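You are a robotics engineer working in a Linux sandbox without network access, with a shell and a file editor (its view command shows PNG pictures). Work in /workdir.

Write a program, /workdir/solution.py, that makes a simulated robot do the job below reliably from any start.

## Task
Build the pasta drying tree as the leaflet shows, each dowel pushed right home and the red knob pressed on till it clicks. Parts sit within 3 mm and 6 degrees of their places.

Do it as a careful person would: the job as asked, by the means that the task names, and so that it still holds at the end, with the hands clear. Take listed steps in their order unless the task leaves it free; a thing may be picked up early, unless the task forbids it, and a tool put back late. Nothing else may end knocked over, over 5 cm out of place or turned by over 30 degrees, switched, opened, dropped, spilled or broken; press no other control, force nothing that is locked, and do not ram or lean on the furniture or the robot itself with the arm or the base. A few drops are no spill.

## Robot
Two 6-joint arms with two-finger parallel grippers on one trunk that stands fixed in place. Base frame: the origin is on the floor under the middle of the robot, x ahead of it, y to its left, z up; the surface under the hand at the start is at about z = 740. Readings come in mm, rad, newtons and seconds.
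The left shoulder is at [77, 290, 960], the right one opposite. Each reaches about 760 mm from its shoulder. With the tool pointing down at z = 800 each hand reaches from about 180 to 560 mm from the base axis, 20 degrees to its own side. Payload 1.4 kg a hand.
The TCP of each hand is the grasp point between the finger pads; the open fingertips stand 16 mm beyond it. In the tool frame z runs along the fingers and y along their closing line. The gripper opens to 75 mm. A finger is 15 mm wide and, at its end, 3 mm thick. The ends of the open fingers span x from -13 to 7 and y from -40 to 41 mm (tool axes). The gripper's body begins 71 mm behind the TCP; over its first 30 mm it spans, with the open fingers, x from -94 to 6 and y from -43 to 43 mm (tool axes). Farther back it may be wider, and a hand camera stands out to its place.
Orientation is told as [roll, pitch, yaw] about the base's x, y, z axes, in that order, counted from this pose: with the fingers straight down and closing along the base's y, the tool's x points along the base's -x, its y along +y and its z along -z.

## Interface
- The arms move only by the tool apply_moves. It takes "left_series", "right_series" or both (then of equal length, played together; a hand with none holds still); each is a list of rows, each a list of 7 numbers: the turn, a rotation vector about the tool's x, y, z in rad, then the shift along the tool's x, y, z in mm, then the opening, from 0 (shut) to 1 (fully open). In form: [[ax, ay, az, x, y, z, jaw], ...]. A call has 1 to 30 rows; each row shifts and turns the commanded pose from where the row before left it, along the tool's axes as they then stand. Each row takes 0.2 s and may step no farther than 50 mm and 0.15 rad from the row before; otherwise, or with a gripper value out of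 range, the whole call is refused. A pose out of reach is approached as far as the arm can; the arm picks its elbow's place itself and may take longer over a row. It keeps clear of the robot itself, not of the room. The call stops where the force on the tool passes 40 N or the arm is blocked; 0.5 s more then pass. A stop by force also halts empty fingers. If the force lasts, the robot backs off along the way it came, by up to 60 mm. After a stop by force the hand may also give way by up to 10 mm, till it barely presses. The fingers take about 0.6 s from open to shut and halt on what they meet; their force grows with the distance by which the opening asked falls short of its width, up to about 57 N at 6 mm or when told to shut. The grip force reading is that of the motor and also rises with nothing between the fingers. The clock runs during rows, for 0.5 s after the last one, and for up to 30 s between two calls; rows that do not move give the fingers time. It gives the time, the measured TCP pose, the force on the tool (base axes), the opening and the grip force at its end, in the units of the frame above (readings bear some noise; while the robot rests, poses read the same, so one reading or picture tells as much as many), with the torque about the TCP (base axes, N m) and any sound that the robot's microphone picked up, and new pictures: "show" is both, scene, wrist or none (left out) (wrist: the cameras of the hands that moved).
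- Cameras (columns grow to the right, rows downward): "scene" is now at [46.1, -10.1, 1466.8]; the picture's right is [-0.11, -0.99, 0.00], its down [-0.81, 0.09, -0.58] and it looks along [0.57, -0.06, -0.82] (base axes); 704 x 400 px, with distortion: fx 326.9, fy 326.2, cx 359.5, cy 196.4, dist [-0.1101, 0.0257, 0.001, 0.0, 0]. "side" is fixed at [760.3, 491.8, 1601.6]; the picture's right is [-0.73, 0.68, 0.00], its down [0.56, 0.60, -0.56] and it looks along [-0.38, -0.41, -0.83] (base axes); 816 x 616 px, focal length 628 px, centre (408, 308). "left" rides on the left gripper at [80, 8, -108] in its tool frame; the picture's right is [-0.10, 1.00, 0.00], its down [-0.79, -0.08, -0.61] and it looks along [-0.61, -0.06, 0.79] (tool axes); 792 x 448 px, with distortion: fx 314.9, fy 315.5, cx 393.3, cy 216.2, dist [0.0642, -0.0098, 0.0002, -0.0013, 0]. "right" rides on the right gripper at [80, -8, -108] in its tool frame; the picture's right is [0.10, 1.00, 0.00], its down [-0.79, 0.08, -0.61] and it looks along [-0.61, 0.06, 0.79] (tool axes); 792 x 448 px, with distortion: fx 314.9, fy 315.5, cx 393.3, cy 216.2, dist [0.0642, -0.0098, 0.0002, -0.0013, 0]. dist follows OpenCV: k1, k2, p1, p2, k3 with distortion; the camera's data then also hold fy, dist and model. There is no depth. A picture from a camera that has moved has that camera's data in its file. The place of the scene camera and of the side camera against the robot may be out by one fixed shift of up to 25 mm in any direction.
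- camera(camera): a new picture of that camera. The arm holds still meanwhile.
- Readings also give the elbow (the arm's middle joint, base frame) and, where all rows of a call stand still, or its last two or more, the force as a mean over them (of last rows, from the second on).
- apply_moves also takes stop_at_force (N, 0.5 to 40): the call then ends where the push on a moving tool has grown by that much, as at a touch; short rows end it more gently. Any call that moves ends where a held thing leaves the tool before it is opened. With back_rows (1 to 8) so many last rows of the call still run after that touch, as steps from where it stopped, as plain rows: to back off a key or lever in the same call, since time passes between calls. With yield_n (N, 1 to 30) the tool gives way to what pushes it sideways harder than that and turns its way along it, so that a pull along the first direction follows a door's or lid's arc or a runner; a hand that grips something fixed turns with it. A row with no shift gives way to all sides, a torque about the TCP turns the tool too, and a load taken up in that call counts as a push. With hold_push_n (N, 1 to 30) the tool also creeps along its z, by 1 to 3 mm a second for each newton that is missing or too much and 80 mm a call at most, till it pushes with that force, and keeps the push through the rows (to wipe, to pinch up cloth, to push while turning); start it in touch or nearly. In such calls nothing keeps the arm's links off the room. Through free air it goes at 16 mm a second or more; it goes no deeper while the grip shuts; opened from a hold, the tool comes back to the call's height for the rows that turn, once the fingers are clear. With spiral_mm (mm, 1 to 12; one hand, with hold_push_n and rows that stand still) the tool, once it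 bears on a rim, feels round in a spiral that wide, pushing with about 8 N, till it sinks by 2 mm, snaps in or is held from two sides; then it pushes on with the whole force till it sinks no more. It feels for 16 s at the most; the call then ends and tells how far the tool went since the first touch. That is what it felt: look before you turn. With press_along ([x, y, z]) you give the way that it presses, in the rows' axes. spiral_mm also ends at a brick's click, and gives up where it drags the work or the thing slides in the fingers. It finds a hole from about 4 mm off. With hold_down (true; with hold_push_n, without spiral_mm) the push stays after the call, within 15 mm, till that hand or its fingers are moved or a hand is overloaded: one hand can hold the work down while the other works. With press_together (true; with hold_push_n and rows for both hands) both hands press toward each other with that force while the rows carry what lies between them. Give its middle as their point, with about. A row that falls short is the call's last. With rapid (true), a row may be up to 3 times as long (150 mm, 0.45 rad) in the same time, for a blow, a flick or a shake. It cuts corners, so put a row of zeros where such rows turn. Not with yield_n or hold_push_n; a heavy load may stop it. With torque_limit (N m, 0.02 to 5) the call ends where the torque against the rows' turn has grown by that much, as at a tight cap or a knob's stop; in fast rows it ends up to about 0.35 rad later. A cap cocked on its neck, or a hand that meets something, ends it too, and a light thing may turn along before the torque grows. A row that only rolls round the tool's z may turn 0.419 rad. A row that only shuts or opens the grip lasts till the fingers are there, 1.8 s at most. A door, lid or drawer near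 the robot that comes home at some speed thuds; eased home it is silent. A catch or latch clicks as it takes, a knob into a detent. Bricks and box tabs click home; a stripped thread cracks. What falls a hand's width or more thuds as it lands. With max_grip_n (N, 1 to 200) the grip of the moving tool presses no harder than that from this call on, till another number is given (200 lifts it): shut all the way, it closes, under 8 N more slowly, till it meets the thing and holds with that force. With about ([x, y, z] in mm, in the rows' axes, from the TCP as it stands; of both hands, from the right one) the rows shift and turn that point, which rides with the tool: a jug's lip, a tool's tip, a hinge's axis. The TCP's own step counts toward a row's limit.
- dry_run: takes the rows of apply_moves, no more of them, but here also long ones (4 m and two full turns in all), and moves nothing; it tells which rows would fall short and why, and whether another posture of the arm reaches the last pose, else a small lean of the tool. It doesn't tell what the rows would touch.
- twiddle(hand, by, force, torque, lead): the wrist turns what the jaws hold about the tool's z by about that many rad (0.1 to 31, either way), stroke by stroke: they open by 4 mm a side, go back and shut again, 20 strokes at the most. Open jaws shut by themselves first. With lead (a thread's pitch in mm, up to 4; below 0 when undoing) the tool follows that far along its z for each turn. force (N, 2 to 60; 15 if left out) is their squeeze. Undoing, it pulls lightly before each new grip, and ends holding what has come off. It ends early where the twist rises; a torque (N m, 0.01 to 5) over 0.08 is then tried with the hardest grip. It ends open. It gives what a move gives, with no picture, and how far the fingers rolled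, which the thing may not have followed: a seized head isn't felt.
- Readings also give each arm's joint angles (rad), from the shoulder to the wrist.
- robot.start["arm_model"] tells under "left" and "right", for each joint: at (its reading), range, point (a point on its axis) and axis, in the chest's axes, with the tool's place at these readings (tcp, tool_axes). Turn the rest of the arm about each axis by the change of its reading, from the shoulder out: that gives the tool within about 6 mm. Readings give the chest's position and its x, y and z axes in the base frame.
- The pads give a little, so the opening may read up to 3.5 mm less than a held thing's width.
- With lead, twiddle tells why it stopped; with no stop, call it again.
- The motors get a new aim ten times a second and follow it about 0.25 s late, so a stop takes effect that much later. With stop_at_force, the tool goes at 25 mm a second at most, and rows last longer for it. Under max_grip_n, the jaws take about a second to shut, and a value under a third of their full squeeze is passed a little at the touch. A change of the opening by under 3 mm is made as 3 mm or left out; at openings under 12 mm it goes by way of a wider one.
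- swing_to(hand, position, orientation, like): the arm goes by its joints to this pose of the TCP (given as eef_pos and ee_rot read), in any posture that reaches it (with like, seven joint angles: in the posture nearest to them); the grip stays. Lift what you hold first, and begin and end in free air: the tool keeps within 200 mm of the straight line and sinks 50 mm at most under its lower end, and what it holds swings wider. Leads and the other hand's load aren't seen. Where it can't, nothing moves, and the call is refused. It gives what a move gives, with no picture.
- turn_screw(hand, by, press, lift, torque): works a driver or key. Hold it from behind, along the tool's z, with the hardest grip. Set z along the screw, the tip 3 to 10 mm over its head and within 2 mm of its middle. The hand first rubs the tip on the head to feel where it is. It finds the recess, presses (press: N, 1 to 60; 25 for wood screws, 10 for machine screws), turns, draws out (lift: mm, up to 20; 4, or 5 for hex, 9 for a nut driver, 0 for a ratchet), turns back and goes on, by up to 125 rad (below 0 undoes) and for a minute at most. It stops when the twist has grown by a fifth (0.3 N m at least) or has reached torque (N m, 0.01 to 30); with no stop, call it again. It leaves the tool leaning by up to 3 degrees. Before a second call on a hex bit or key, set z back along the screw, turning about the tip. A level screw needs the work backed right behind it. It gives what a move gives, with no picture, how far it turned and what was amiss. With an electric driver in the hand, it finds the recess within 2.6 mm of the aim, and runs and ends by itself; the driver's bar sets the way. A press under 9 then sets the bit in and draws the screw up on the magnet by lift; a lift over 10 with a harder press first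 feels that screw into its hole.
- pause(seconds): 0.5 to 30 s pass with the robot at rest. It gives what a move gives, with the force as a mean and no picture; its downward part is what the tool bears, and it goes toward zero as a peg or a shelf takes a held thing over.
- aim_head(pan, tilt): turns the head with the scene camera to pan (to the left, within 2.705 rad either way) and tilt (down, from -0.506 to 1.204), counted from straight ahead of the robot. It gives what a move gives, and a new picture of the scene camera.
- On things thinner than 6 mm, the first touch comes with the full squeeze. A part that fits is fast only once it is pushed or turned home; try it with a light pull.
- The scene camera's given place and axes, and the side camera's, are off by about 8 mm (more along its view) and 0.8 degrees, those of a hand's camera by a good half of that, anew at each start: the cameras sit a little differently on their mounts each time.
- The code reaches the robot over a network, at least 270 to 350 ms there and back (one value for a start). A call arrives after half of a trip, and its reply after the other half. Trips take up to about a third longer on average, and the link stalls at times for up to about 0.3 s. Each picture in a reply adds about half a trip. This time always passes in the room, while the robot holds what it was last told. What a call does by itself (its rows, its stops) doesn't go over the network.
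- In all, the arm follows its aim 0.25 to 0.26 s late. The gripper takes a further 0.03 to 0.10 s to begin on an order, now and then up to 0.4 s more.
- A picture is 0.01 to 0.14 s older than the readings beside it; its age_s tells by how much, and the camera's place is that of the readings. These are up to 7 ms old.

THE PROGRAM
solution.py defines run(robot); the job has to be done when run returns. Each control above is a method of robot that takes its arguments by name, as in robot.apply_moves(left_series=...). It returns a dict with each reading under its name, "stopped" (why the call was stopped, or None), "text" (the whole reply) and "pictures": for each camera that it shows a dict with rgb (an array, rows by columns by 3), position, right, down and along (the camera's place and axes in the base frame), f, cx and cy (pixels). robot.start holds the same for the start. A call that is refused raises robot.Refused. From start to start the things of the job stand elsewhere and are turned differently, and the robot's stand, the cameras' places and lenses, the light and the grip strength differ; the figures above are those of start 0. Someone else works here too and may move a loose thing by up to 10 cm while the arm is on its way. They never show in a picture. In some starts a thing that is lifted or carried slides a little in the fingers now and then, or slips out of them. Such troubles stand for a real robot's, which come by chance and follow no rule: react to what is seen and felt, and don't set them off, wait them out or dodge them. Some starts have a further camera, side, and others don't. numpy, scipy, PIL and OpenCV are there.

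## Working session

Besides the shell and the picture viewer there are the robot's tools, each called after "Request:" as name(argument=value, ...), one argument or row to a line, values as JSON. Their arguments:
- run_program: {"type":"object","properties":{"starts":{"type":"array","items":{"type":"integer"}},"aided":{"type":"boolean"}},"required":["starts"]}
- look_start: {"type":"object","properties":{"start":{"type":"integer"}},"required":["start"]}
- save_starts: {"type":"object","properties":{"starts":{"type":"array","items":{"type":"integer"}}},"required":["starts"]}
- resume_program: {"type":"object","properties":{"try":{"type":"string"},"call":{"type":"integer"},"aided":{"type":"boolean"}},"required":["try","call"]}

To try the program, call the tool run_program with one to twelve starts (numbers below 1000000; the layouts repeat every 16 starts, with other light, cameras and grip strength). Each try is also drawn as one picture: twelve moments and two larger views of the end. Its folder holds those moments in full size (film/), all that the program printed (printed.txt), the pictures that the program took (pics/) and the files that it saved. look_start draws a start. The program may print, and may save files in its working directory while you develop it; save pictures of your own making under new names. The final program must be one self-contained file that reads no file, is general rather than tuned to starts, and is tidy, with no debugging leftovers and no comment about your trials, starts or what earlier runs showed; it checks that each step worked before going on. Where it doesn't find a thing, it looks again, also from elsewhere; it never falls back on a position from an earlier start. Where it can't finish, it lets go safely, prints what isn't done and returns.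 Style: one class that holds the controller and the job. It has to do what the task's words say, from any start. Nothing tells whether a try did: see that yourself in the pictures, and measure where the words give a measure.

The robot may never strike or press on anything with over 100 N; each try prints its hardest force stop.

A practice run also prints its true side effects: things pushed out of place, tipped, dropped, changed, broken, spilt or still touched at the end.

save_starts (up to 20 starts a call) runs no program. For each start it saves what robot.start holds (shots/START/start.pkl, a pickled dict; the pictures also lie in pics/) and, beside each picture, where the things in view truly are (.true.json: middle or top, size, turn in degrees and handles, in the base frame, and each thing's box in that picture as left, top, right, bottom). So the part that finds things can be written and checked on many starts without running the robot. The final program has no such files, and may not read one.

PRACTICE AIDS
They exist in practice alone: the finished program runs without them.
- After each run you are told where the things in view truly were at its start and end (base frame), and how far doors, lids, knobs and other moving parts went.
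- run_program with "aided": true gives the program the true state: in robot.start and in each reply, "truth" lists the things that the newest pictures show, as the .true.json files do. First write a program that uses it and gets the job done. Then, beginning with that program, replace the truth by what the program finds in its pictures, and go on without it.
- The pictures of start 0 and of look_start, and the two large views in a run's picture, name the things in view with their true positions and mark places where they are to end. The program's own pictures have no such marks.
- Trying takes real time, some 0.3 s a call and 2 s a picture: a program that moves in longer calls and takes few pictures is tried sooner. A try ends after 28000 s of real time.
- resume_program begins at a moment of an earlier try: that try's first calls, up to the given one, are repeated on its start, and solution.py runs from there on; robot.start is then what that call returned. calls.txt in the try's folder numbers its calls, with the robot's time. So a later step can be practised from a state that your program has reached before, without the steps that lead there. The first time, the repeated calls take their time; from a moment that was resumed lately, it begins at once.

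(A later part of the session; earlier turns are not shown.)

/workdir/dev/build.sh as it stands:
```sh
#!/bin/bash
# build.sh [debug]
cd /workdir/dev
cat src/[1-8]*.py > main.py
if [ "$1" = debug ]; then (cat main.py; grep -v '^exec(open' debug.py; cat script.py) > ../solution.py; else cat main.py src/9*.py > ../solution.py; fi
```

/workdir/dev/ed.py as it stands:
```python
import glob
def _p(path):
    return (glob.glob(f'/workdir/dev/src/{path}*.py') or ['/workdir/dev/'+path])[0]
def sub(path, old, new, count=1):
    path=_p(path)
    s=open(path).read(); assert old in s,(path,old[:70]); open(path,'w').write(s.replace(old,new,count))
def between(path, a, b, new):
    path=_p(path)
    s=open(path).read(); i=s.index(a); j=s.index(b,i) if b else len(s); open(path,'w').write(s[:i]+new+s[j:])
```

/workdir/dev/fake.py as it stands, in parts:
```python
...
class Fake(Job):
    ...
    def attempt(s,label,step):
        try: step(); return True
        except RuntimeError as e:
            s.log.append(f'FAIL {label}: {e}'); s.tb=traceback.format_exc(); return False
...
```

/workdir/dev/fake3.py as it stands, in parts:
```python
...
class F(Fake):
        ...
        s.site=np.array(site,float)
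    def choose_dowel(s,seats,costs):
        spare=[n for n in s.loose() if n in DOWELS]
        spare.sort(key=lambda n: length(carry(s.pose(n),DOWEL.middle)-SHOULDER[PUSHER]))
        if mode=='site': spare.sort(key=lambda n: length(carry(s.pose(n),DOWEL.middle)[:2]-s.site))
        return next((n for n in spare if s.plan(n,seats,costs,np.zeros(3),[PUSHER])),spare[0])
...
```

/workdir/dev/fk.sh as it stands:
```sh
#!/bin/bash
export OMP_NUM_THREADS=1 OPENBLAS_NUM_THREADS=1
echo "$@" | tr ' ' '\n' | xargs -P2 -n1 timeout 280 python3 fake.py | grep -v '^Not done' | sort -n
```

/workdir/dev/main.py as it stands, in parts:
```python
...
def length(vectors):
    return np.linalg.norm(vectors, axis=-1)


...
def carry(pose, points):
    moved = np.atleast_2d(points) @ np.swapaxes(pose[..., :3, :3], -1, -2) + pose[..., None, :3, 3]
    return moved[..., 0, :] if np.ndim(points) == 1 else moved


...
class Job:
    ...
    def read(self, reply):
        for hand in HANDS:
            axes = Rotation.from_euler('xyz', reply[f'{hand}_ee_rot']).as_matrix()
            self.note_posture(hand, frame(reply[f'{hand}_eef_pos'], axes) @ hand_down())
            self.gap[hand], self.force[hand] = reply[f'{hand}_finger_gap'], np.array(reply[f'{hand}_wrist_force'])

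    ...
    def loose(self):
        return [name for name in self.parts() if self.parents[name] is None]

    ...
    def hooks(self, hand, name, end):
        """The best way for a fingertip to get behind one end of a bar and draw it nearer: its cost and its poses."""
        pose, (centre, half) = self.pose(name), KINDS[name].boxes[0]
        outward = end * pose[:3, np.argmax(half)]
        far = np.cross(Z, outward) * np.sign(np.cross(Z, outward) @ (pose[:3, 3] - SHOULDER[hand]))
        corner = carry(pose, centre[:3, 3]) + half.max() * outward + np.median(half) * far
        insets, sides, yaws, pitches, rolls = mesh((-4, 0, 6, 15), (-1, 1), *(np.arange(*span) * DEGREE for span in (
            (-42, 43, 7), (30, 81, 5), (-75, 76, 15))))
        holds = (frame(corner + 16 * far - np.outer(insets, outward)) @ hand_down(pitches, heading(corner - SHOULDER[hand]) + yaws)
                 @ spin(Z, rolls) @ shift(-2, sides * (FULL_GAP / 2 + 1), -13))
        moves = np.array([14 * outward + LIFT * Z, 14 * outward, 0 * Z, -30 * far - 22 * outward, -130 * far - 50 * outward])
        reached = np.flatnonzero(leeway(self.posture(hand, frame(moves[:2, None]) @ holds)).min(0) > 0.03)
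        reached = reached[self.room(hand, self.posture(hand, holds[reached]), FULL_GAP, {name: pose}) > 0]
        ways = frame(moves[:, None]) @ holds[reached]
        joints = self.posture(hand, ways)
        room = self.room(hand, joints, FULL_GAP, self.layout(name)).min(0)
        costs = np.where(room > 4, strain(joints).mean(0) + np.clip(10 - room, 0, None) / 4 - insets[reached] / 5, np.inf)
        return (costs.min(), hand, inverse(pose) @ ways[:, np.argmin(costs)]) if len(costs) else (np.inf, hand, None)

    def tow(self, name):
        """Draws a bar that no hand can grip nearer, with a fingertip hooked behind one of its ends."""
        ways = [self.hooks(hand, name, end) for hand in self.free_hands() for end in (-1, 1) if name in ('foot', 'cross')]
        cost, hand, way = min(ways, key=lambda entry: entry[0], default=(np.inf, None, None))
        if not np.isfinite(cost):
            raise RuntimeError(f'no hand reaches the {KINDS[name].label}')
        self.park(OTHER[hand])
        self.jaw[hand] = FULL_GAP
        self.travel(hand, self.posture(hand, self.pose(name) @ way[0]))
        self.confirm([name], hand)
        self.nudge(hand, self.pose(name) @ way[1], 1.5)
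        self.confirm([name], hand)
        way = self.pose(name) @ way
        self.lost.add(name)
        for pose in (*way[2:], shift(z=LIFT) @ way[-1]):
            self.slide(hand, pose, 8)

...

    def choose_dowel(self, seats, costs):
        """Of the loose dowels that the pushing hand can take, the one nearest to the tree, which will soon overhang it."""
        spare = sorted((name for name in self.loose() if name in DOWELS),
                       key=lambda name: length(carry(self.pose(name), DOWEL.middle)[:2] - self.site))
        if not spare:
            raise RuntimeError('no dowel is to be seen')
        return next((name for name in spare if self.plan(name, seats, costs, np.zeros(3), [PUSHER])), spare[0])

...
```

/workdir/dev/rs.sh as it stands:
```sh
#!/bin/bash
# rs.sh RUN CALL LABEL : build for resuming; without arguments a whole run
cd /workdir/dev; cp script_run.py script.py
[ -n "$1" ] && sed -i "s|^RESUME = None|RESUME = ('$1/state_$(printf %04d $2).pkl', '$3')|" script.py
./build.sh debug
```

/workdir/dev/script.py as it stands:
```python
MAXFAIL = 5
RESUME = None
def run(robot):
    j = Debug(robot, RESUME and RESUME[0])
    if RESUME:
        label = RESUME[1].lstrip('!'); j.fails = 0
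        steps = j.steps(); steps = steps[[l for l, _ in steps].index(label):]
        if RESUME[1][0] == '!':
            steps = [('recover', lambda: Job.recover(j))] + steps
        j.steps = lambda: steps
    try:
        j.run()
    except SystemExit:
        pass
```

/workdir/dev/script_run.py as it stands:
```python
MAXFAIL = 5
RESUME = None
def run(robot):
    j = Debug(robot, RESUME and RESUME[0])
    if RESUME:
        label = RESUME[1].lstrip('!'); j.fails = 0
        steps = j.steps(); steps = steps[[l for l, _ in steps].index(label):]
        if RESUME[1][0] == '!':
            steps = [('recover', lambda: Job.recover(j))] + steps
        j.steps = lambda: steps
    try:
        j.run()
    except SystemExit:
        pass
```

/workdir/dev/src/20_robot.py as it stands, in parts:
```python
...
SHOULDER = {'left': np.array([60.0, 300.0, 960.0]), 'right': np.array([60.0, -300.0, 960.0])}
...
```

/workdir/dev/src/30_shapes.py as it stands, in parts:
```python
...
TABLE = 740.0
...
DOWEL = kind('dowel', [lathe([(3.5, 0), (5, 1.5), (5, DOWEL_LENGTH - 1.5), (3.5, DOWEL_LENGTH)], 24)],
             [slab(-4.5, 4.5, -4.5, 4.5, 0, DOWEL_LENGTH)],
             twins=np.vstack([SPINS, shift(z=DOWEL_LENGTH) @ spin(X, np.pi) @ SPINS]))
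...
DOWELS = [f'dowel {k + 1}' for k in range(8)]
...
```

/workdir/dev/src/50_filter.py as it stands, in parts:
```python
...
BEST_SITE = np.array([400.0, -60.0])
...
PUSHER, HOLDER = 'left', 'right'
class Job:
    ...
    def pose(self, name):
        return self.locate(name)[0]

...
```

```bash
cd /workdir/dev; cat > /tmp/e2.py <<'EOF'
import sys; sys.path.insert(0,'/workdir/dev')
from ed import *
between('80','    def choose_dowel','        if not spare','''    def choose_dowel(self, seats, costs):
        """The nearest of the loose dowels that the pushing hand can take."""
        spare = sorted((name for name in self.loose() if name in DOWELS),
                       key=lambda name: length(carry(self.pose(name), DOWEL.middle) - SHOULDER[PUSHER]))
''')
sub('75','''        """The best way for a fingertip to get behind one end of a bar and draw it nearer: its cost and its poses."""''','''        """The best way for a fingertip to get behind one end of a bar and draw it towards the site: its cost and poses."""''')
sub('75','''@ (pose[:3, 3] - SHOULDER[hand]))''','''@ (pose[:3, 3] - (*BEST_SITE, TABLE)))''')
sub('75','(30, 81, 5)','(-40, 81, 5)')
sub('75','"""Draws a bar that no hand can grip nearer, with','"""Draws a bar that no hand can grip away, with')
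EOF
python3 /tmp/e2.py; ./rs.sh; time ./fk.sh 20 36 52 68 84 29 45 9 25 41 19 35 | cut -c1-330
```

```text
9 [440. -60.] 26s drilled:rp40c0.4 plain:rp16c0.3 knob:rp25c0.1 foot:lp14c0.4 TOW cross cross:rp40c4.6 plain:rp8c0.4 drilled:rp32c0.7 Tp68 Tp68 d1:lp50@129c4.4 Tp68 d2:lp50@129c4.4 Tp68 d3:lp50@129c4.4 Tp68 d4:lp50@129c4.4 Tp68 d5:lp50@129c4.4 Tp68 d6:lp45@139c4.4 Tp68 d7:lp50@129c7.3 Tp68 d8:lp50@129c7.9 knob:rp35c0.2
19 [430. -60.] 21s knob:rp20c0.2 foot:rp22c1.0 cross:rp10c2.1 plain:rp8c0.4 drilled:rp32c0.3 Tp68 Tp68 d1:lp45@129c4.5 Tp68 d2:lp50@129c4.4 Tp68 d3:lp40@138c4.5 Tp68 d4:lp50@129c7.3 Tp68 d5:lp40@128c8.2 Tp68 d6:lp20@137c11.8 Tp68 d7:lp15@136c11.9 Tp68 d8:lp15@136c11.9 knob:rp35c0.2
20 [400. -60.] 19s plain:rp16c0.3 knob:rp15c0.4 foot:rp46c1.8 cross:rp0c1.6 plain:rp8c0.6 drilled:rp24c0.6 Tp60 Tp60 Tp68 d1:lp35@128c8.0 Tp68 d2:lp35@128c4.9 Tp68 d3:lp35@138c4.9 Tp68 d4:lp35@138c4.9 Tp68 d5:lp40@128c4.8 Tp68 d6:lp45@129c4.9 Tp68 d7:lp45@129c4.8 Tp68 d8:lp45@139c4.9 knob:rp35c0.2
25 [440. -60.] 27s drilled:rp40c0.4 plain:rp16c0.3 knob:rp25c0.1 foot:lp14c0.4 TOW cross cross:rp40c4.6 plain:rp8c0.4 drilled:rp32c0.7 Tp68 Tp68 d1:lp50@129c4.5 Tp68 d2:lp50@129c4.5 Tp68 d3:lp40@138c4.5 Tp68 d4:lp45@139c4.5 Tp68 d5:lp45@139c4.5 Tp68 d6:lp45@139c4.7 Tp68 d7:lp50@129c7.3 Tp68 d8:lp50@129c8.1 knob:rp35c0.2
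29 [400. -60.] 16s drilled:rp16c0.0 knob:rp10c0.2 foot:lp14c0.5 cross:lp20c1.8 plain:rp8c0.5 drilled:rp24c0.3 Tp68 Tp68 d1:lp40@138c4.6 Tp68 d2:lp45@129c4.5 Tp68 d3:lp40@138c4.6 Tp68 d4:lp40@138c4.6 Tp68 d5:lp45@139c4.6 Tp68 d6:lp45@139c4.6 Tp68 d7:lp50@129c4.6 Tp68 d8:lp50@129c4.5 knob:rp35c0.2
35 [430. -60.] 22s knob:rp25c0.2 foot:rp22c1.0 cross:rp10c2.1 plain:rp8c0.4 drilled:rp32c0.3 Tp68 Tp68 d1:lp45@129c4.6 Tp68 d2:lp50@129c4.5 Tp68 d3:lp40@138c4.5 Tp60 d4:lp50@129c7.3 Tp60 d5:lp20@127c8.5 Tp60 d6:lp15@126c10.0 Tp60 d7:lp15@136c11.7 Tp60 d8:lp15@136c12.2 knob:rp35c0.2
36 [400. -60.] 18s plain:rp16c0.3 knob:rp15c0.4 foot:rp46c1.8 cross:rp10c1.6 plain:rp8c0.6 drilled:rp24c0.7 Tp60 Tp60 Tp68 d1:lp35@128c8.1 Tp68 d2:lp35@128c5.0 Tp68 d3:lp35@128c4.9 Tp68 d4:lp40@128c5.0 Tp68 d5:lp40@128c4.9 Tp68 d6:lp40@138c5.0 Tp68 d7:lp40@138c4.8 Tp68 d8:lp40@138c4.8 knob:rp35c0.2
41 [440. -60.] 27s drilled:rp40c0.4 plain:rp16c0.3 knob:rp25c0.1 foot:lp14c0.4 TOW cross cross:rp40c4.6 plain:rp8c0.4 drilled:rp32c0.7 Tp68 Tp68 d1:lp50@129c4.5 Tp68 d2:lp50@129c4.5 Tp68 d3:lp50@129c4.5 Tp60 d4:lp50@129c4.6 Tp60 d5:lp50@129c4.5 Tp60 d6:lp50@129c4.7 Tp60 d7:lp50@129c7.4 Tp60 d8:lp50@129c8.1 knob:rp35c0.2
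45 [400. -60.] 13s drilled:rp16c0.0 knob:rp10c0.2 foot:lp14c0.5 cross:lp20c1.8 plain:rp8c0.5 drilled:rp24c0.4 Tp68 Tp68 d1:lp40@138c4.8 Tp68 d2:lp40@138c4.6 Tp68 d3:lp40@138c4.6 Tp68 d4:lp40@138c4.6 Tp68 d5:lp45@139c4.6 Tp68 d6:lp45@139c4.6 Tp68 d7:lp50@129c4.6 Tp68 d8:lp50@129c4.6 knob:rp35c0.2
52 [400. -60.] 20s plain:rp16c0.3 knob:rp15c0.4 foot:rp46c1.8 cross:rp0c1.5 plain:rp8c0.6 drilled:rp24c0.6 Tp60 Tp60 Tp68 d1:lp35@138c7.9 Tp68 d2:lp40@128c5.6 Tp68 d3:lp40@128c5.6 Tp68 d4:lp45@139c5.4 Tp68 d5:lp45@139c5.2 Tp68 d6:lp45@139c5.0 Tp68 d7:lp45@139c4.9 Tp68 d8:lp45@139c5.1 knob:rp30c0.1
68 [400. -60.] 19s plain:rp16c0.3 knob:rp15c0.4 foot:rp46c1.8 cross:rp0c1.6 plain:rp8c0.6 drilled:rp24c0.6 Tp60 Tp60 Tp68 d1:lp35@138c7.8 Tp68 d2:lp35@128c4.9 Tp68 d3:lp35@138c4.9 Tp68 d4:lp35@138c4.8 Tp68 d5:lp40@128c4.8 Tp68 d6:lp40@138c4.7 Tp68 d7:lp45@129c4.8 Tp68 d8:lp45@129c4.7 knob:rp35c0.2
84 [400. -60.] 19s plain:rp16c0.3 knob:rp5c0.4 foot:rp46c1.8 cross:rp0c1.5 plain:rp8c0.6 drilled:rp24c0.6 Tp60 Tp60 Tp68 d1:lp35@128c7.8 Tp68 d2:lp35@128c4.9 Tp68 d3:lp35@138c4.9 Tp68 d4:lp35@138c4.8 Tp68 d5:lp40@128c4.8 Tp68 d6:lp40@138c4.7 Tp68 d7:lp45@129c4.8 Tp68 d8:lp45@129c4.7 knob:rp30c0.1
real	2m15.002s
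user	3m57.971s
sys	0m13.299s
```

```bash
cd /workdir/dev; ./rs.sh; python3 -c "import ast;ast.parse(open('/workdir/solution.py').read())"; python3 -m pyflakes main.py 2>/dev/null | head; grep -n "filled\|dowel_force" main.py debug.py; rm -rf ../runs/0[012]*_start* ../runs/03[01]_start* 2>/dev/null; ls ../runs
```

```text
032_start0
032_start1
032_start2
032_start3
032_start5
032_start9
033_start1
033_start10
033_start11
033_start13
033_start14
033_start3
033_start4
033_start5
033_start6
033_start7
033_start8
033_start9
035_start4
```

Request:
run_program(
  starts=[3,4,12,15,17,25,16,18,21,22,30,26],
  aided=true,
)

```text
start 3: the program ran to its end; ended at 1452 s after 752 calls; force stops 0; side effects: none; picture: runs/036_start3/film.png
truly, at the start (base frame, mm): pegged foot bar middle [566.0, -100.0, 768.0], turned 171.0 degrees; cross bar middle [499.0, -200.0, 755.0], turned -93.0 degrees; plain post middle [534.0, -441.0, 800.0], turned 28.0 degrees; drilled post middle [440.0, -300.0, 828.0], turned -176.0 degrees; dowel middle [398.0, 262.0, 761.0], turned -118.0 degrees; dowel middle [434.0, 243.0, 761.0], turned -118.0 degrees; dowel middle [469.0, 224.0, 761.0], turned -118.0 degrees; dowel middle [504.0, 206.0, 761.0], turned -118.0 degrees; dowel middle [540.0, 187.0, 761.0], turned -118.0 degrees; dowel middle [575.0, 168.0, 761.0], turned -118.0 degrees; dowel middle [610.0, 149.0, 761.0], turned -118.0 degrees; dowel middle [645.0, 130.0, 761.0], turned -118.0 degrees; top knob middle [343.0, -54.0, 758.0], turned -114.0 degrees; dowel rest middle [522.0, 196.0, 751.0], turned -118.0 degrees
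truly, at the end (base frame, mm): pegged foot bar middle [470.0, 49.0, 768.0], turned -116.0 degrees; cross bar middle [470.0, 49.0, 755.0], turned 64.0 degrees; plain post middle [470.0, 49.0, 830.0], turned 62.0 degrees; drilled post middle [470.0, 49.0, 953.0], turned -119.0 degrees; dowel middle [396.0, 92.0, 907.0], turned 150.0 degrees; dowel middle [389.0, 27.0, 922.0], turned -165.0 degrees; dowel middle [430.0, -25.0, 937.0], turned -119.0 degrees; dowel middle [492.0, -33.0, 953.0], turned -75.0 degrees; dowel middle [543.0, 7.0, 968.0], turned -30.0 degrees; dowel middle [551.0, 73.0, 983.0], turned 17.0 degrees; dowel middle [519.0, 127.0, 997.0], turned 58.0 degrees; dowel middle [674.0, 173.0, 761.0], turned -122.0 degrees; top knob middle [393.0, -414.0, 758.0], turned 170.0 degrees
Trouble with dowel 7: stopped in row 4 (left hand): the held thing left the tool; the commanded pose is now the measured one
Trouble with dowel 7: the fingers missed the dowel
Trouble with dowel 7: stopped in row 2 (left hand): the arm was blocked (forearm on something outside); the commanded pose is now the measured one
Trouble with dowel 7: no hand reaches the dowel
Trouble with dowel 7: stopped in row 11 (left hand): the arm was blocked (forearm on something outside); the commanded pose is now the measured one

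start 4: the program ran to its end; ended at 564 s after 269 calls; force stops 0; side effects: none; picture: runs/036_start4/film.png
truly, at the start (base frame, mm): pegged foot bar middle [643.0, -41.0, 768.0], turned 90.0 degrees; cross bar middle [238.0, 52.0, 755.0], turned -178.0 degrees; plain post middle [414.0, -80.0, 800.0], turned 30.0 degrees; drilled post middle [319.0, -350.0, 828.0], turned -95.0 degrees; dowel middle [216.0, 374.0, 761.0], turned -96.0 degrees; dowel middle [256.0, 370.0, 761.0], turned -96.0 degrees; dowel middle [295.0, 366.0, 761.0], turned -96.0 degrees; dowel middle [335.0, 362.0, 761.0], turned -96.0 degrees; dowel middle [375.0, 358.0, 761.0], turned -96.0 degrees; dowel middle [415.0, 354.0, 761.0], turned -96.0 degrees; dowel middle [455.0, 350.0, 761.0], turned -96.0 degrees; dowel middle [494.0, 346.0, 761.0], turned -96.0 degrees; top knob middle [301.0, -256.0, 758.0], turned -10.0 degrees; dowel rest middle [355.0, 360.0, 751.0], turned -96.0 degrees
truly, at the end (base frame, mm): pegged foot bar middle [426.0, -61.0, 768.0], turned 130.0 degrees; cross bar middle [426.0, -61.0, 755.0], turned 130.0 degrees; plain post middle [426.0, -61.0, 830.0], turned 130.0 degrees; drilled post middle [319.0, -350.0, 828.0], turned -95.0 degrees; dowel middle [216.0, 374.0, 761.0], turned -96.0 degrees; dowel middle [256.0, 370.0, 761.0], turned -96.0 degrees; dowel middle [295.0, 366.0, 761.0], turned -96.0 degrees; dowel middle [335.0, 362.0, 761.0], turned -96.0 degrees; dowel middle [375.0, 358.0, 761.0], turned -96.0 degrees; dowel middle [415.0, 354.0, 761.0], turned -96.0 degrees; dowel middle [455.0, 350.0, 761.0], turned -96.0 degrees; dowel middle [494.0, 346.0, 761.0], turned -96.0 degrees; top knob middle [379.0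, -469.0, 758.0], turned -72.0 degrees; dowel rest middle [355.0, 360.0, 751.0], turned -96.0 degrees
Trouble with the plain post: the foot bar is not where it was
Trouble with the plain post: the foot bar is nowhere to be seen
Trouble with the plain post: the foot bar is nowhere to be seen
Trouble with the plain post: the foot bar is nowhere to be seen
Trouble with the plain post: the foot bar is nowhere to be seen

start 12: the program ran to its end; ended at 1519 s after 831 calls; force stops 0; side effects: none; picture: runs/036_start12/film.png
truly, at the start (base frame, mm): pegged foot bar middle [382.0, 135.0, 768.0], turned 135.0 degrees; cross bar middle [582.0, -138.0, 755.0], turned 176.0 degrees; plain post middle [240.0, -167.0, 800.0], turned -77.0 degrees; drilled post middle [303.0, -93.0, 828.0], turned -100.0 degrees; dowel middle [278.0, 427.0, 761.0], turned -104.0 degrees; dowel middle [317.0, 417.0, 761.0], turned -104.0 degrees; dowel middle [356.0, 407.0, 761.0], turned -104.0 degrees; dowel middle [395.0, 398.0, 761.0], turned -104.0 degrees; dowel middle [433.0, 388.0, 761.0], turned -104.0 degrees; dowel middle [472.0, 378.0, 761.0], turned -104.0 degrees; dowel middle [511.0, 368.0, 761.0], turned -104.0 degrees; dowel middle [550.0, 358.0, 761.0], turned -104.0 degrees; top knob middle [411.0, -214.0, 758.0], turned -150.0 degrees; dowel rest middle [414.0, 393.0, 751.0], turned -104.0 degrees; leaflet middle [715.0, 295.0, 873.0], turned -93.0 degrees
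truly, at the end (base frame, mm): pegged foot bar middle [393.0, -58.0, 768.0], turned 62.0 degrees; cross bar middle [393.0, -58.0, 755.0], turned 62.0 degrees; plain post middle [393.0, -58.0, 830.0], turned -120.0 degrees; drilled post middle [393.0, -58.0, 953.0], turned -120.0 degrees; dowel middle [320.0, -18.0, 907.0], turned 151.0 degrees; dowel middle [313.0, -82.0, 922.0], turned -164.0 degrees; dowel middle [353.0, -132.0, 937.0], turned -119.0 degrees; dowel middle [416.0, -139.0, 952.0], turned -74.0 degrees; dowel middle [465.0, -103.0, 967.0], turned -32.0 degrees; dowel middle [475.0, -37.0, 983.0], turned 14.0 degrees; dowel middle [436.0, 14.0, 999.0], turned 60.0 degrees; dowel middle [373.0, 23.0, 1013.0], turned 104.0 degrees; top knob middle [393.0, -58.0, 1049.0], turned -137.0 degrees; dowel rest middle [414.0, 393.0, 751.0], turned -104.0 degrees

start 15: the program ran to its end; ended at 123 s after 57 calls; force stops 0; side effects: none; picture: runs/036_start15/film.png
truly, at the start (base frame, mm): pegged foot bar middle [544.0, -7.0, 768.0], turned 5.0 degrees; cross bar middle [313.0, 97.0, 755.0], turned -179.0 degrees; plain post middle [405.0, -103.0, 800.0], turned -32.0 degrees; drilled post middle [241.0, -149.0, 828.0], turned 12.0 degrees; dowel middle [249.0, 500.0, 761.0], turned -101.0 degrees; dowel middle [288.0, 493.0, 761.0], turned -101.0 degrees; dowel middle [328.0, 486.0, 761.0], turned -101.0 degrees; dowel middle [367.0, 478.0, 761.0], turned -101.0 degrees; dowel middle [406.0, 471.0, 761.0], turned -101.0 degrees; dowel middle [446.0, 463.0, 761.0], turned -101.0 degrees; dowel middle [485.0, 456.0, 761.0], turned -101.0 degrees; dowel middle [524.0, 449.0, 761.0], turned -101.0 degrees; top knob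 middle [309.0, -200.0, 758.0], turned 113.0 degrees; dowel rest middle [387.0, 475.0, 751.0], turned -101.0 degrees
truly, at the end (base frame, mm): pegged foot bar middle [544.0, -7.0, 768.0], turned 5.0 degrees; cross bar middle [313.0, 97.0, 755.0], turned -179.0 degrees; plain post middle [405.0, -103.0, 800.0], turned -32.0 degrees; drilled post middle [241.0, -149.0, 828.0], turned 12.0 degrees; dowel middle [249.0, 500.0, 761.0], turned -101.0 degrees; dowel middle [288.0, 493.0, 761.0], turned -101.0 degrees; dowel middle [328.0, 486.0, 761.0], turned -101.0 degrees; dowel middle [367.0, 478.0, 761.0], turned -101.0 degrees; dowel middle [406.0, 471.0, 761.0], turned -101.0 degrees; dowel middle [446.0, 463.0, 761.0], turned -101.0 degrees; dowel middle [485.0, 456.0, 761.0], turned -101.0 degrees; dowel middle [524.0, 449.0, 761.0], turned -101.0 degrees; top knob middle [309.0, -200.0, 758.0], turned 113.0 degrees; dowel rest middle [387.0, 475.0, 751.0], turned -101.0 degrees; ribbed roller middle [237.0, -835.0, 766.0], turned -90.0 degrees; smooth roller middle [302.0, -835.0, 766.0], turned -90.0 degrees
Trouble with the foot bar: the knob is nowhere to be seen
Trouble with the foot bar: the knob is nowhere to be seen
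Trouble with the foot bar: the knob is nowhere to be seen
Trouble with the foot bar: the knob is nowhere to be seen
Trouble with the foot bar: the knob is nowhere to be seen

start 17: the program ran to its end; ended at 430 s after 226 calls; force stops 0; side effects: none; picture: runs/036_start17/film.png
truly, at the start (base frame, mm): pegged foot bar middle [466.0, 67.0, 768.0], turned -33.0 degrees; cross bar middle [467.0, -266.0, 755.0], turned -76.0 degrees; plain post middle [271.0, -322.0, 800.0], turned 74.0 degrees; drilled post middle [354.0, -466.0, 828.0], turned 68.0 degrees; dowel middle [291.0, 371.0, 761.0], turned -91.0 degrees; dowel middle [331.0, 371.0, 761.0], turned -91.0 degrees; dowel middle [371.0, 370.0, 761.0], turned -91.0 degrees; dowel middle [411.0, 370.0, 761.0], turned -91.0 degrees; dowel middle [451.0, 369.0, 761.0], turned -91.0 degrees; dowel middle [491.0, 369.0, 761.0], turned -91.0 degrees; dowel middle [531.0, 368.0, 761.0], turned -91.0 degrees; dowel middle [571.0, 368.0, 761.0], turned -91.0 degrees; top knob middle [452.0, -373.0, 758.0], turned 156.0 degrees; dowel rest middle [431.0, 370.0, 751.0], turned -91.0 degrees
truly, at the end (base frame, mm): pegged foot bar middle [395.0, -59.0, 768.0], turned -9.0 degrees; cross bar middle [395.0, -59.0, 755.0], turned -9.0 degrees; plain post middle [395.0, -59.0, 830.0], turned 171.0 degrees; drilled post middle [394.0, -59.0, 953.0], turned 171.0 degrees; dowel middle [291.0, 371.0, 761.0], turned -91.0 degrees; dowel middle [331.0, 371.0, 761.0], turned -91.0 degrees; dowel middle [371.0, 370.0, 761.0], turned -91.0 degrees; dowel middle [411.0, 370.0, 761.0], turned -91.0 degrees; dowel middle [451.0, 369.0, 761.0], turned -91.0 degrees; dowel middle [491.0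, 369.0, 761.0], turned -91.0 degrees; dowel middle [531.0, 368.0, 761.0], turned -91.0 degrees; dowel middle [571.0, 368.0, 761.0], turned -91.0 degrees; top knob middle [452.0, -373.0, 758.0], turned 156.0 degrees; dowel rest middle [431.0, 370.0, 751.0], turned -91.0 degrees
Trouble with dowel 1: the drilled post is not where it was
Trouble with dowel 1: the drilled post is not where it was
Trouble with dowel 1: the drilled post is not where it was
Trouble with dowel 1: the drilled post is not where it was
Trouble with dowel 1: the drilled post is not where it was

start 25: the program ran to its end; ended at 2183 s after 1188 calls; force stops 0; side effects: none; picture: runs/036_start25/film.png
truly, at the start (base frame, mm): pegged foot bar middle [490.0, 253.0, 768.0], turned 176.0 degrees; cross bar middle [713.0, 8.0, 755.0], turned -1.0 degrees; plain post middle [473.0, -77.0, 800.0], turned 16.0 degrees; drilled post middle [556.0, 20.0, 828.0], turned 64.0 degrees; dowel middle [376.0, 413.0, 761.0], turned -93.0 degrees; dowel middle [416.0, 411.0, 761.0], turned -93.0 degrees; dowel middle [456.0, 409.0, 761.0], turned -93.0 degrees; dowel middle [496.0, 407.0, 761.0], turned -93.0 degrees; dowel middle [536.0, 405.0, 761.0], turned -93.0 degrees; dowel middle [576.0, 404.0, 761.0], turned -93.0 degrees; dowel middle [616.0, 402.0, 761.0], turned -93.0 degrees; dowel middle [656.0, 400.0, 761.0], turned -93.0 degrees; top knob middle [353.0, 1.0, 758.0], turned -107.0 degrees; dowel rest middle [516.0, 406.0, 751.0], turned -93.0 degrees
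truly, at the end (base frame, mm): pegged foot bar middle [294.0, 19.0, 768.0], turned -120.0 degrees; cross bar middle [293.0, 19.0, 755.0], turned 61.0 degrees; plain post middle [294.0, 19.0, 830.0], turned 59.0 degrees; drilled post middle [294.0, 19.0, 953.0], turned -122.0 degrees; dowel middle [221.0, 62.0, 907.0], turned 149.0 degrees; dowel middle [211.0, -3.0, 922.0], turned -165.0 degrees; dowel middle [251.0, -54.0, 937.0], turned -120.0 degrees; dowel middle [314.0, -63.0, 952.0], turned -76.0 degrees; dowel middle [367.0, -25.0, 967.0], turned -31.0 degrees; dowel middle [375.0, 39.0, 982.0], turned 14.0 degrees; dowel middle [339.0, 90.0, 999.0], turned 58.0 degrees; dowel middle [275.0, 101.0, 1012.0], turned 102.0 degrees; top knob middle [294.0, 19.0, 1049.0], turned -128.0 degrees; dowel rest middle [517.0, 407.0, 751.0], turned -93.0 degrees; ribbed roller middle [337.0, -835.0, 766.0], turned -90.0 degrees
Trouble with the cross bar: the cross bar does not go in
Trouble with dowel 7: stopped in row 5 (left hand): the held thing left the tool; the commanded pose is now the measured one
Trouble with the knob: the fingers missed the knob

start 16: the program ran to its end; ended at 1619 s after 937 calls; force stops 0; side effects: none; picture: runs/036_start16/film.png
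truly, at the start (base frame, mm): pegged foot bar middle [366.0, -9.0, 768.0], turned 108.0 degrees; cross bar middle [535.0, -22.0, 755.0], turned -167.0 degrees; plain post middle [387.0, -403.0, 800.0], turned 62.0 degrees; drilled post middle [453.0, -247.0, 828.0], turned -32.0 degrees; dowel middle [279.0, 247.0, 761.0], turned -74.0 degrees; dowel middle [317.0, 259.0, 761.0], turned -74.0 degrees; dowel middle [356.0, 270.0, 761.0], turned -74.0 degrees; dowel middle [394.0, 281.0, 761.0], turned -74.0 degrees; dowel middle [433.0, 292.0, 761.0], turned -74.0 degrees; dowel middle [471.0, 304.0, 761.0], turned -74.0 degrees; dowel middle [509.0, 315.0, 761.0], turned -74.0 degrees; dowel middle [548.0, 326.0, 761.0], turned -74.0 degrees; top knob middle [312.0, -445.0, 758.0], turned -168.0 degrees; dowel rest middle [413.0, 287.0, 751.0], turned -74.0 degrees
truly, at the end (base frame, mm): pegged foot bar middle [402.0, -45.0, 768.0], turned 60.0 degrees; cross bar middle [402.0, -45.0, 755.0], turned -119.0 degrees; plain post middle [402.0, -45.0, 830.0], turned 59.0 degrees; drilled post middle [402.0, -45.0, 953.0], turned -122.0 degrees; dowel middle [330.0, -2.0, 907.0], turned -31.0 degrees; dowel middle [321.0, -66.0, 922.0], turned 15.0 degrees; dowel middle [359.0, -117.0, 937.0], turned 60.0 degrees; dowel middle [423.0, -126.0, 952.0], turned 105.0 degrees; dowel middle [475.0, -87.0, 967.0], turned 150.0 degrees; dowel middle [483.0, -23.0, 982.0], turned -165.0 degrees; dowel middle [446.0, 27.0, 998.0], turned -122.0 degrees; dowel middle [383.0, 37.0, 1013.0], turned -77.0 degrees; top knob middle [402.0, -45.0, 1049.0], turned -67.0 degrees; dowel rest middle [416.0, 288.0, 751.0], turned -74.0 degrees
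Trouble with the cross bar: the cross bar is not where it was
Trouble with the drilled post: the drilled post is not where it was
Trouble with dowel 8: the dowel is not home

start 18: the program ran to its end; ended at 1585 s after 857 calls; force stops 0; side effects: none; picture: runs/036_start18/film.png
truly, at the start (base frame, mm): pegged foot bar middle [437.0, -69.0, 768.0], turned -46.0 degrees; cross bar middle [250.0, -438.0, 755.0], turned 145.0 degrees; plain post middle [260.0, 64.0, 800.0], turned 20.0 degrees; drilled post middle [299.0, -237.0, 828.0], turned 173.0 degrees; dowel middle [211.0, 246.0, 761.0], turned -94.0 degrees; dowel middle [251.0, 243.0, 761.0], turned -94.0 degrees; dowel middle [291.0, 241.0, 761.0], turned -94.0 degrees; dowel middle [330.0, 238.0, 761.0], turned -94.0 degrees; dowel middle [370.0, 235.0, 761.0], turned -94.0 degrees; dowel middle [410.0, 232.0, 761.0], turned -94.0 degrees; dowel middle [450.0, 229.0, 761.0], turned -94.0 degrees; dowel middle [490.0, 226.0, 761.0], turned -94.0 degrees; top knob middle [213.0, -96.0, 758.0], turned 90.0 degrees; dowel rest middle [350.0, 236.0, 751.0], turned -94.0 degrees
truly, at the end (base frame, mm): pegged foot bar middle [399.0, -54.0, 768.0], turned 61.0 degrees; cross bar middle [399.0, -54.0, 755.0], turned -119.0 degrees; plain post middle [399.0, -54.0, 830.0], turned 61.0 degrees; drilled post middle [399.0, -55.0, 953.0], turned -119.0 degrees; dowel middle [326.0, -14.0, 907.0], turned -29.0 degrees; dowel middle [319.0, -77.0, 922.0], turned 16.0 degrees; dowel middle [359.0, -128.0, 937.0], turned 61.0 degrees; dowel middle [422.0, -135.0, 952.0], turned 106.0 degrees; dowel middle [473.0, -96.0, 967.0], turned 151.0 degrees; dowel middle [480.0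, -32.0, 983.0], turned -164.0 degrees; dowel middle [441.0, 19.0, 999.0], turned -120.0 degrees; dowel middle [377.0, 26.0, 1013.0], turned -74.0 degrees; top knob middle [399.0, -55.0, 1049.0], turned 107.0 degrees; dowel rest middle [352.0, 236.0, 751.0], turned -94.0 degrees
Trouble with the foot bar: the foot bar is not where it was

start 21: the program ran to its end; ended at 1493 s after 902 calls; force stops 0; side effects: none; picture: runs/036_start21/film.png
truly, at the start (base frame, mm): pegged foot bar middle [428.0, -106.0, 768.0], turned -83.0 degrees; cross bar middle [473.0, -514.0, 755.0], turned -83.0 degrees; plain post middle [284.0, -148.0, 800.0], turned 38.0 degrees; drilled post middle [519.0, -66.0, 828.0], turned -115.0 degrees; dowel middle [252.0, 282.0, 761.0], turned -90.0 degrees; dowel middle [292.0, 282.0, 761.0], turned -90.0 degrees; dowel middle [332.0, 282.0, 761.0], turned -90.0 degrees; dowel middle [372.0, 283.0, 761.0], turned -90.0 degrees; dowel middle [412.0, 283.0, 761.0], turned -90.0 degrees; dowel middle [452.0, 283.0, 761.0], turned -90.0 degrees; dowel middle [492.0, 284.0, 761.0], turned -90.0 degrees; dowel middle [532.0, 284.0, 761.0], turned -90.0 degrees; top knob middle [230.0, -371.0, 758.0], turned -88.0 degrees; dowel rest middle [392.0, 283.0, 751.0], turned -90.0 degrees; leaflet middle [703.0, 183.0, 873.0], turned -101.0 degrees
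truly, at the end (base frame, mm): pegged foot bar middle [396.0, -47.0, 768.0], turned -118.0 degrees; cross bar middle [396.0, -47.0, 755.0], turned -117.0 degrees; plain post middle [396.0, -47.0, 830.0], turned 61.0 degrees; drilled post middle [396.0, -47.0, 953.0], turned -120.0 degrees; dowel middle [324.0, -5.0, 908.0], turned -30.0 degrees; dowel middle [315.0, -68.0, 923.0], turned 15.0 degrees; dowel middle [353.0, -119.0, 938.0], turned 59.0 degrees; dowel middle [418.0, -128.0, 952.0], turned 105.0 degrees; dowel middle [469.0, -89.0, 967.0], turned 150.0 degrees; dowel middle [477.0, -25.0, 983.0], turned -165.0 degrees; dowel middle [438.0, 27.0, 998.0], turned -119.0 degrees; dowel middle [375.0, 34.0, 1014.0], turned -75.0 degrees; top knob middle [396.0, -47.0, 1049.0], turned 35.0 degrees; dowel rest middle [392.0, 283.0, 751.0], turned -89.0 degrees

start 22: the program ran to its end; ended at 1364 s after 732 calls; force stops 0; side effects: none; picture: runs/036_start22/film.png
truly, at the start (base frame, mm): pegged foot bar middle [488.0, -121.0, 768.0], turned 106.0 degrees; cross bar middle [440.0, -501.0, 755.0], turned -94.0 degrees; plain post middle [641.0, -268.0, 800.0], turned 68.0 degrees; drilled post middle [457.0, -355.0, 828.0], turned -178.0 degrees; dowel middle [386.0, 144.0, 761.0], turned -75.0 degrees; dowel middle [424.0, 154.0, 761.0], turned -75.0 degrees; dowel middle [463.0, 164.0, 761.0], turned -75.0 degrees; dowel middle [502.0, 174.0, 761.0], turned -75.0 degrees; dowel middle [540.0, 185.0, 761.0], turned -75.0 degrees; dowel middle [579.0, 195.0, 761.0], turned -75.0 degrees; dowel middle [618.0, 205.0, 761.0], turned -75.0 degrees; dowel middle [657.0, 215.0, 761.0], turned -75.0 degrees; top knob middle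 [374.0, -306.0, 758.0], turned -54.0 degrees; dowel rest middle [521.0, 180.0, 751.0], turned -75.0 degrees
truly, at the end (base frame, mm): pegged foot bar middle [439.0, -110.0, 768.0], turned 61.0 degrees; cross bar middle [439.0, -110.0, 755.0], turned -119.0 degrees; plain post middle [439.0, -110.0, 830.0], turned 59.0 degrees; drilled post middle [439.0, -110.0, 953.0], turned -122.0 degrees; dowel middle [368.0, -65.0, 907.0], turned -33.0 degrees; dowel middle [357.0, -130.0, 922.0], turned 13.0 degrees; dowel middle [396.0, -182.0, 937.0], turned 59.0 degrees; dowel middle [460.0, -191.0, 952.0], turned 104.0 degrees; dowel middle [511.0, -153.0, 967.0], turned 149.0 degrees; dowel middle [520.0, -89.0, 982.0], turned -166.0 degrees; dowel middle [482.0, -38.0, 997.0], turned -121.0 degrees; dowel middle [420.0, -28.0, 1012.0], turned -77.0 degrees; top knob middle [439.0, -110.0, 1049.0], turned -45.0 degrees
Trouble with the cross bar: the cross bar is not where it was
Trouble with the drilled post: the plain post is not where it was

start 30: the program ran to its end; ended at 1607 s after 865 calls; force stops 0; side effects: none; picture: runs/036_start30/film.png
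truly, at the start (base frame, mm): pegged foot bar middle [416.0, -83.0, 768.0], turned -149.0 degrees; cross bar middle [695.0, -25.0, 755.0], turned 39.0 degrees; plain post middle [376.0, -235.0, 800.0], turned 158.0 degrees; drilled post middle [581.0, -225.0, 828.0], turned -35.0 degrees; dowel middle [363.0, 466.0, 761.0], turned -101.0 degrees; dowel middle [403.0, 458.0, 761.0], turned -101.0 degrees; dowel middle [442.0, 451.0, 761.0], turned -101.0 degrees; dowel middle [481.0, 443.0, 761.0], turned -101.0 degrees; dowel middle [520.0, 435.0, 761.0], turned -101.0 degrees; dowel middle [560.0, 427.0, 761.0], turned -101.0 degrees; dowel middle [599.0, 420.0, 761.0], turned -101.0 degrees; dowel middle [638.0, 412.0, 761.0], turned -101.0 degrees; top knob middle [441.0, -403.0, 758.0], turned -134.0 degrees; dowel rest middle [501.0, 439.0, 751.0], turned -101.0 degrees; ribbed roller middle [337.0, -835.0, 766.0], turned -90.0 degrees
truly, at the end (base frame, mm): pegged foot bar middle [440.0, -66.0, 768.0], turned 60.0 degrees; cross bar middle [440.0, -66.0, 755.0], turned -119.0 degrees; plain post middle [440.0, -66.0, 830.0], turned 59.0 degrees; drilled post middle [440.0, -66.0, 953.0], turned -122.0 degrees; dowel middle [369.0, -21.0, 907.0], turned 148.0 degrees; dowel middle [358.0, -85.0, 922.0], turned -166.0 degrees; dowel middle [397.0, -138.0, 937.0], turned -121.0 degrees; dowel middle [460.0, -147.0, 952.0], turned -76.0 degrees; dowel middle [513.0, -108.0, 967.0], turned -31.0 degrees; dowel middle [522.0, -45.0, 982.0], turned 14.0 degrees; dowel middle [483.0, 7.0, 997.0], turned 60.0 degrees; dowel middle [420.0, 16.0, 1015.0], turned 104.0 degrees; top knob middle [440.0, -66.0, 1049.0], turned -92.0 degrees; dowel rest middle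 [500.0, 439.0, 751.0], turned -101.0 degrees; ribbed roller middle [337.0, -835.0, 766.0], turned -90.0 degrees
Trouble with the drilled post: the plain post is not where it was
Trouble with the drilled post: the plain post is not where it was
Trouble with dowel 6: the dowel is not home

start 26: the program ran to its end; ended at 1547 s after 809 calls; force stops 0; side effects: none; picture: runs/036_start26/film.png
truly, at the start (base frame, mm): pegged foot bar middle [610.0, 108.0, 768.0], turned -162.0 degrees; cross bar middle [456.0, -114.0, 755.0], turned -153.0 degrees; plain post middle [400.0, 165.0, 800.0], turned -64.0 degrees; drilled post middle [269.0, -208.0, 828.0], turned -80.0 degrees; dowel middle [325.0, 392.0, 761.0], turned -103.0 degrees; dowel middle [364.0, 382.0, 761.0], turned -103.0 degrees; dowel middle [403.0, 373.0, 761.0], turned -103.0 degrees; dowel middle [442.0, 364.0, 761.0], turned -103.0 degrees; dowel middle [481.0, 355.0, 761.0], turned -103.0 degrees; dowel middle [520.0, 345.0, 761.0], turned -103.0 degrees; dowel middle [559.0, 336.0, 761.0], turned -103.0 degrees; dowel middle [597.0, 327.0, 761.0], turned -103.0 degrees; top knob middle [364.0, -323.0, 758.0], turned -161.0 degrees; dowel rest middle [461.0, 359.0, 751.0], turned -103.0 degrees
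truly, at the end (base frame, mm): pegged foot bar middle [404.0, -41.0, 768.0], turned 60.0 degrees; cross bar middle [404.0, -41.0, 755.0], turned 61.0 degrees; plain post middle [404.0, -41.0, 830.0], turned -121.0 degrees; drilled post middle [404.0, -41.0, 953.0], turned -122.0 degrees; dowel middle [332.0, 2.0, 907.0], turned 149.0 degrees; dowel middle [323.0, -62.0, 922.0], turned -166.0 degrees; dowel middle [361.0, -114.0, 937.0], turned -120.0 degrees; dowel middle [425.0, -123.0, 952.0], turned -75.0 degrees; dowel middle [477.0, -84.0, 967.0], turned -30.0 degrees; dowel middle [486.0, -20.0, 982.0], turned 15.0 degrees; dowel middle [448.0, 30.0, 999.0], turned 58.0 degrees; dowel middle [385.0, 41.0, 1013.0], turned 104.0 degrees; top knob middle [404.0, -41.0, 1049.0], turned -132.0 degrees; dowel rest middle [462.0, 359.0, 751.0], turned -103.0 degrees; ribbed roller middle [287.0, -785.0, 766.0], turned -90.0 degrees; smooth roller middle [352.0, -785.0, 766.0], turned -90.0 degrees
```

```bash
cd /workdir/runs; grep -H FAIL 036_start*/notes.txt | sed 's/036_start//; s/.notes.txt//; s/RuntimeError//; s/; the commanded pose is now the measured one//' | cut -c1-210; echo; head -30 036_start15/notes.txt | cut -c1-200
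```

```text
15:[17 37s] FAIL the foot bar ('the knob is nowhere to be seen') make_sure:1287 < lay_foot:1719
15:[25 54s] FAIL the foot bar ('the knob is nowhere to be seen') make_sure:1287 < lay_foot:1719
15:[33 72s] FAIL the foot bar ('the knob is nowhere to be seen') make_sure:1287 < lay_foot:1719
15:[41 88s] FAIL the foot bar ('the knob is nowhere to be seen') make_sure:1287 < lay_foot:1719
15:[49 106s] FAIL the foot bar ('the knob is nowhere to be seen') make_sure:1287 < lay_foot:1719
15:[57 122s] FAIL the foot bar ('the knob is nowhere to be seen') make_sure:1287 < lay_foot:1719
16:[45 106s] FAIL the cross bar ('the cross bar is not where it was') confirm:1313 < take_hold:1369 < take_hold:1927 < pick_up:1408 < fetch:1510 < bring:1606 < mount:1614
16:[222 417s] FAIL the drilled post ('the drilled post is not where it was') confirm:1313 < line_up:1541 < enter:1560 < mount:1620 < add_part:1743
16:[833 1426s] FAIL dowel 8 ('the dowel is not home') mount:1625 < add_dowel:1689
17:[187 320s] FAIL dowel 1 ('the drilled post is not where it was') confirm:1313 < take_hold:1371 < take_hold:1927 < turn_tree:1642 < add_dowel:1685
17:[194 341s] FAIL dowel 1 ('the drilled post is not where it was') confirm:1313 < take_hold:1369 < take_hold:1927 < turn_tree:1642 < add_dowel:1685
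17:[201 361s] FAIL dowel 1 ('the drilled post is not where it was') confirm:1313 < take_hold:1369 < take_hold:1927 < turn_tree:1642 < add_dowel:1685
17:[210 385s] FAIL dowel 1 ('the drilled post is not where it was') confirm:1313 < take_hold:1371 < take_hold:1927 < turn_tree:1642 < add_dowel:1685
17:[217 406s] FAIL dowel 1 ('the drilled post is not where it was') confirm:1313 < take_hold:1369 < take_hold:1927 < turn_tree:1642 < add_dowel:1685
17:[226 429s] FAIL dowel 1 ('the drilled post is not where it was') confirm:1313 < take_hold:1371 < take_hold:1927 < turn_tree:1642 < add_dowel:1685
18:[34 71s] FAIL the foot bar ('the foot bar is not where it was') confirm:1313 < take_hold:1369 < take_hold:1927 < pick_up:1408 < fetch:1510 < lay_foot:1728
22:[61 116s] FAIL the cross bar ('the cross bar is not where it was') confirm:1313 < take_hold:1369 < take_hold:1927 < pick_up:1408 < fetch:1510 < bring:1606 < mount:1614
22:[188 372s] FAIL the drilled post ('the plain post is not where it was') confirm:1313 < feel:1553 < feel:1936 < mount:1623 < add_part:1743
25:[232 464s] FAIL the cross bar ('the cross bar does not go in') enter:1568 < mount:1620 < add_part:1743
25:[895 1613s] FAIL dowel 7 ('stopped in row 5 (left hand): the held thing left the tool') send:1113 < lean:1176 < lean:1931 < push:1579 < press:1588 < mount:1621 < add_dowel:1689
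25:[1124 2060s] FAIL the knob ('the fingers missed the knob') take_hold:1379 < take_hold:1927 < pick_up:1408 < fetch:1510 < bring:1606 < mount:1614 < add_part:1743
3:[678 1190s] FAIL dowel 7 ('stopped in row 4 (left hand): the held thing left the tool') send:1113 < lean:1176 < lean:1931 < push:1579 < press:1582 < mount:1621 < add_dowel:1689
3:[711 1311s] FAIL dowel 7 ('the fingers missed the dowel') take_hold:1379 < take_hold:1927 < pick_up:1408 < put_aside:1465 < clear_site:1713 < add_dowel:1684
3:[732 1368s] FAIL dowel 7 ('stopped in row 2 (left hand): the arm was blocked (forearm on something outside)') send:1113 < nudge:1154 < take_hold:1373 < take_hold:1927 < pick_up:1408 < put_aside:1465 < clear_s
3:[740 1396s] FAIL dowel 7 ('no hand reaches the dowel') tow:1492 < tow:1890 < put_aside:1464 < clear_site:1713 < add_dowel:1684
3:[745 1425s] FAIL dowel 7 ('stopped in row 11 (left hand): the arm was blocked (forearm on something outside)') send:1113 < travel:1136 < watch:1218 < inspect:1269 < make_sure:1289 < put_aside:1452 < clear_sit
3:[752 1452s] FAIL dowel 7 ('the dowel is not where it was') inspect:1280 < make_sure:1289 < put_aside:1452 < clear_site:1713 < add_dowel:1684
30:[203 340s] FAIL the drilled post ('the plain post is not where it was') confirm:1313 < feel:1553 < feel:1936 < press:1583 < mount:1621 < add_part:1743
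30:[236 410s] FAIL the drilled post ('the plain post is not where it was') confirm:1313 < feel:1553 < feel:1936 < mount:1623 < add_part:1743
30:[628 1142s] FAIL dowel 6 ('the dowel is not home') mount:1625 < add_dowel:1689
4:[199 386s] FAIL the plain post ('the foot bar is not where it was') confirm:1313 < feel:1553 < feel:1936 < press:1583 < mount:1621 < add_part:1743
4:[217 439s] FAIL the plain post ('the foot bar is nowhere to be seen') make_sure:1287 < add_part:1735
4:[230 470s] FAIL the plain post ('the foot bar is nowhere to be seen') make_sure:1287 < add_part:1735
4:[243 501s] FAIL the plain post ('the foot bar is nowhere to be seen') make_sure:1287 < add_part:1735
4:[256 532s] FAIL the plain post ('the foot bar is nowhere to be seen') make_sure:1287 < add_part:1735
4:[269 564s] FAIL the plain post ('the foot bar is nowhere to be seen') make_sure:1287 < add_part:1735

[0 0s] STEP finding the parts
[0 0s] CHECKPOINT finding the parts
[10 16s] see s   0.1s
[10 16s] see s foot=100  0.7s
[10 16s] see s cross=94  0.7s
[10 16s] see s drilled=98  0.8s
[10 16s] see s plain=80  0.5s
[10 16s] see s d1=100  0.5s
[10 16s] see s d2=60  0.5s
[10 16s] see s d3=74  0.6s
[10 16s] see s d4=76  0.6s
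[10 16s] see s d5=99  0.6s
[10 16s] see s d6=82  0.5s
[10 16s] see s d7=87  0.4s
[10 16s] see s d8=90  0.2s
[11 24s] see s cross=94 d1=92 d2=84 d3=82 d4=93 d5=82 d6=81 d7=89 d8=69 drilled=95 foot=100 plain=76  0.6s
[12 26s] see s cross=87 d1=100 d2=74 d3=78 d4=93 d5=100 d6=100 d7=96 d8=93 drilled=96 foot=98 plain=77  1.4s
[13 29s] DONE finding the parts True 51s real 9s cpu 238MB
[13 29s] STEP the foot bar
[13 29s] CHECKPOINT the foot bar
[14 30s] see s cross=98 d1=100 d2=69 d3=78 d4=75 d5=98 d6=73 d7=79 d8=81 drilled=99 foot=100 plain=80  0.7s
[15 32s] see s cross=92 d1=92 d2=92 d3=91 d4=90 d5=91 d6=81 d7=92 d8=79 drilled=98 foot=100 plain=77  0.6s
[16 35s] see s cross=87 d1=97 d2=76 d3=75 d4=92 d5=100 d6=99 d7=98 d8=99 drilled=97 foot=100 plain=80  2.4s
[17 37s] FAIL the foot bar RuntimeError('the knob is nowhere to be seen') make_sure:1287 < lay_foot:1719
[17 37s] CHECKPOINT failed
[18 39s] see s cross=99 d1=100 d2=75 d3=76 d4=79 d5=100 d6=74 d7=86 d8=86 drilled=99 foot=100 plain=81  0.9s
[19 41s] see s cross=92 d1=95 d2=81 d3=97 d4=94 d5=91 d6=84 d7=93 d8=93 drilled=95 foot=100 plain=81  1.2s
[20 44s] see s cross=87 d1=98 d2=77 d3=83 d4=89 d5=100 d6=100 d7=95 d8=100 drilled=96 foot=98 plain=81  1.6s
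[22 47s] see s cross=99 d1=99 d2=66 d3=77 d4=71 d5=99 d6=79 d7=87 d8=90 drilled=98 foot=100 plain=79  0.5s
[23 50s] see s cross=94 d1=93 d2=93 d3=97 d4=96 d5=88 d6=79 d7=90 d8=76 drilled=97 foot=100 plain=80  0.6s
```

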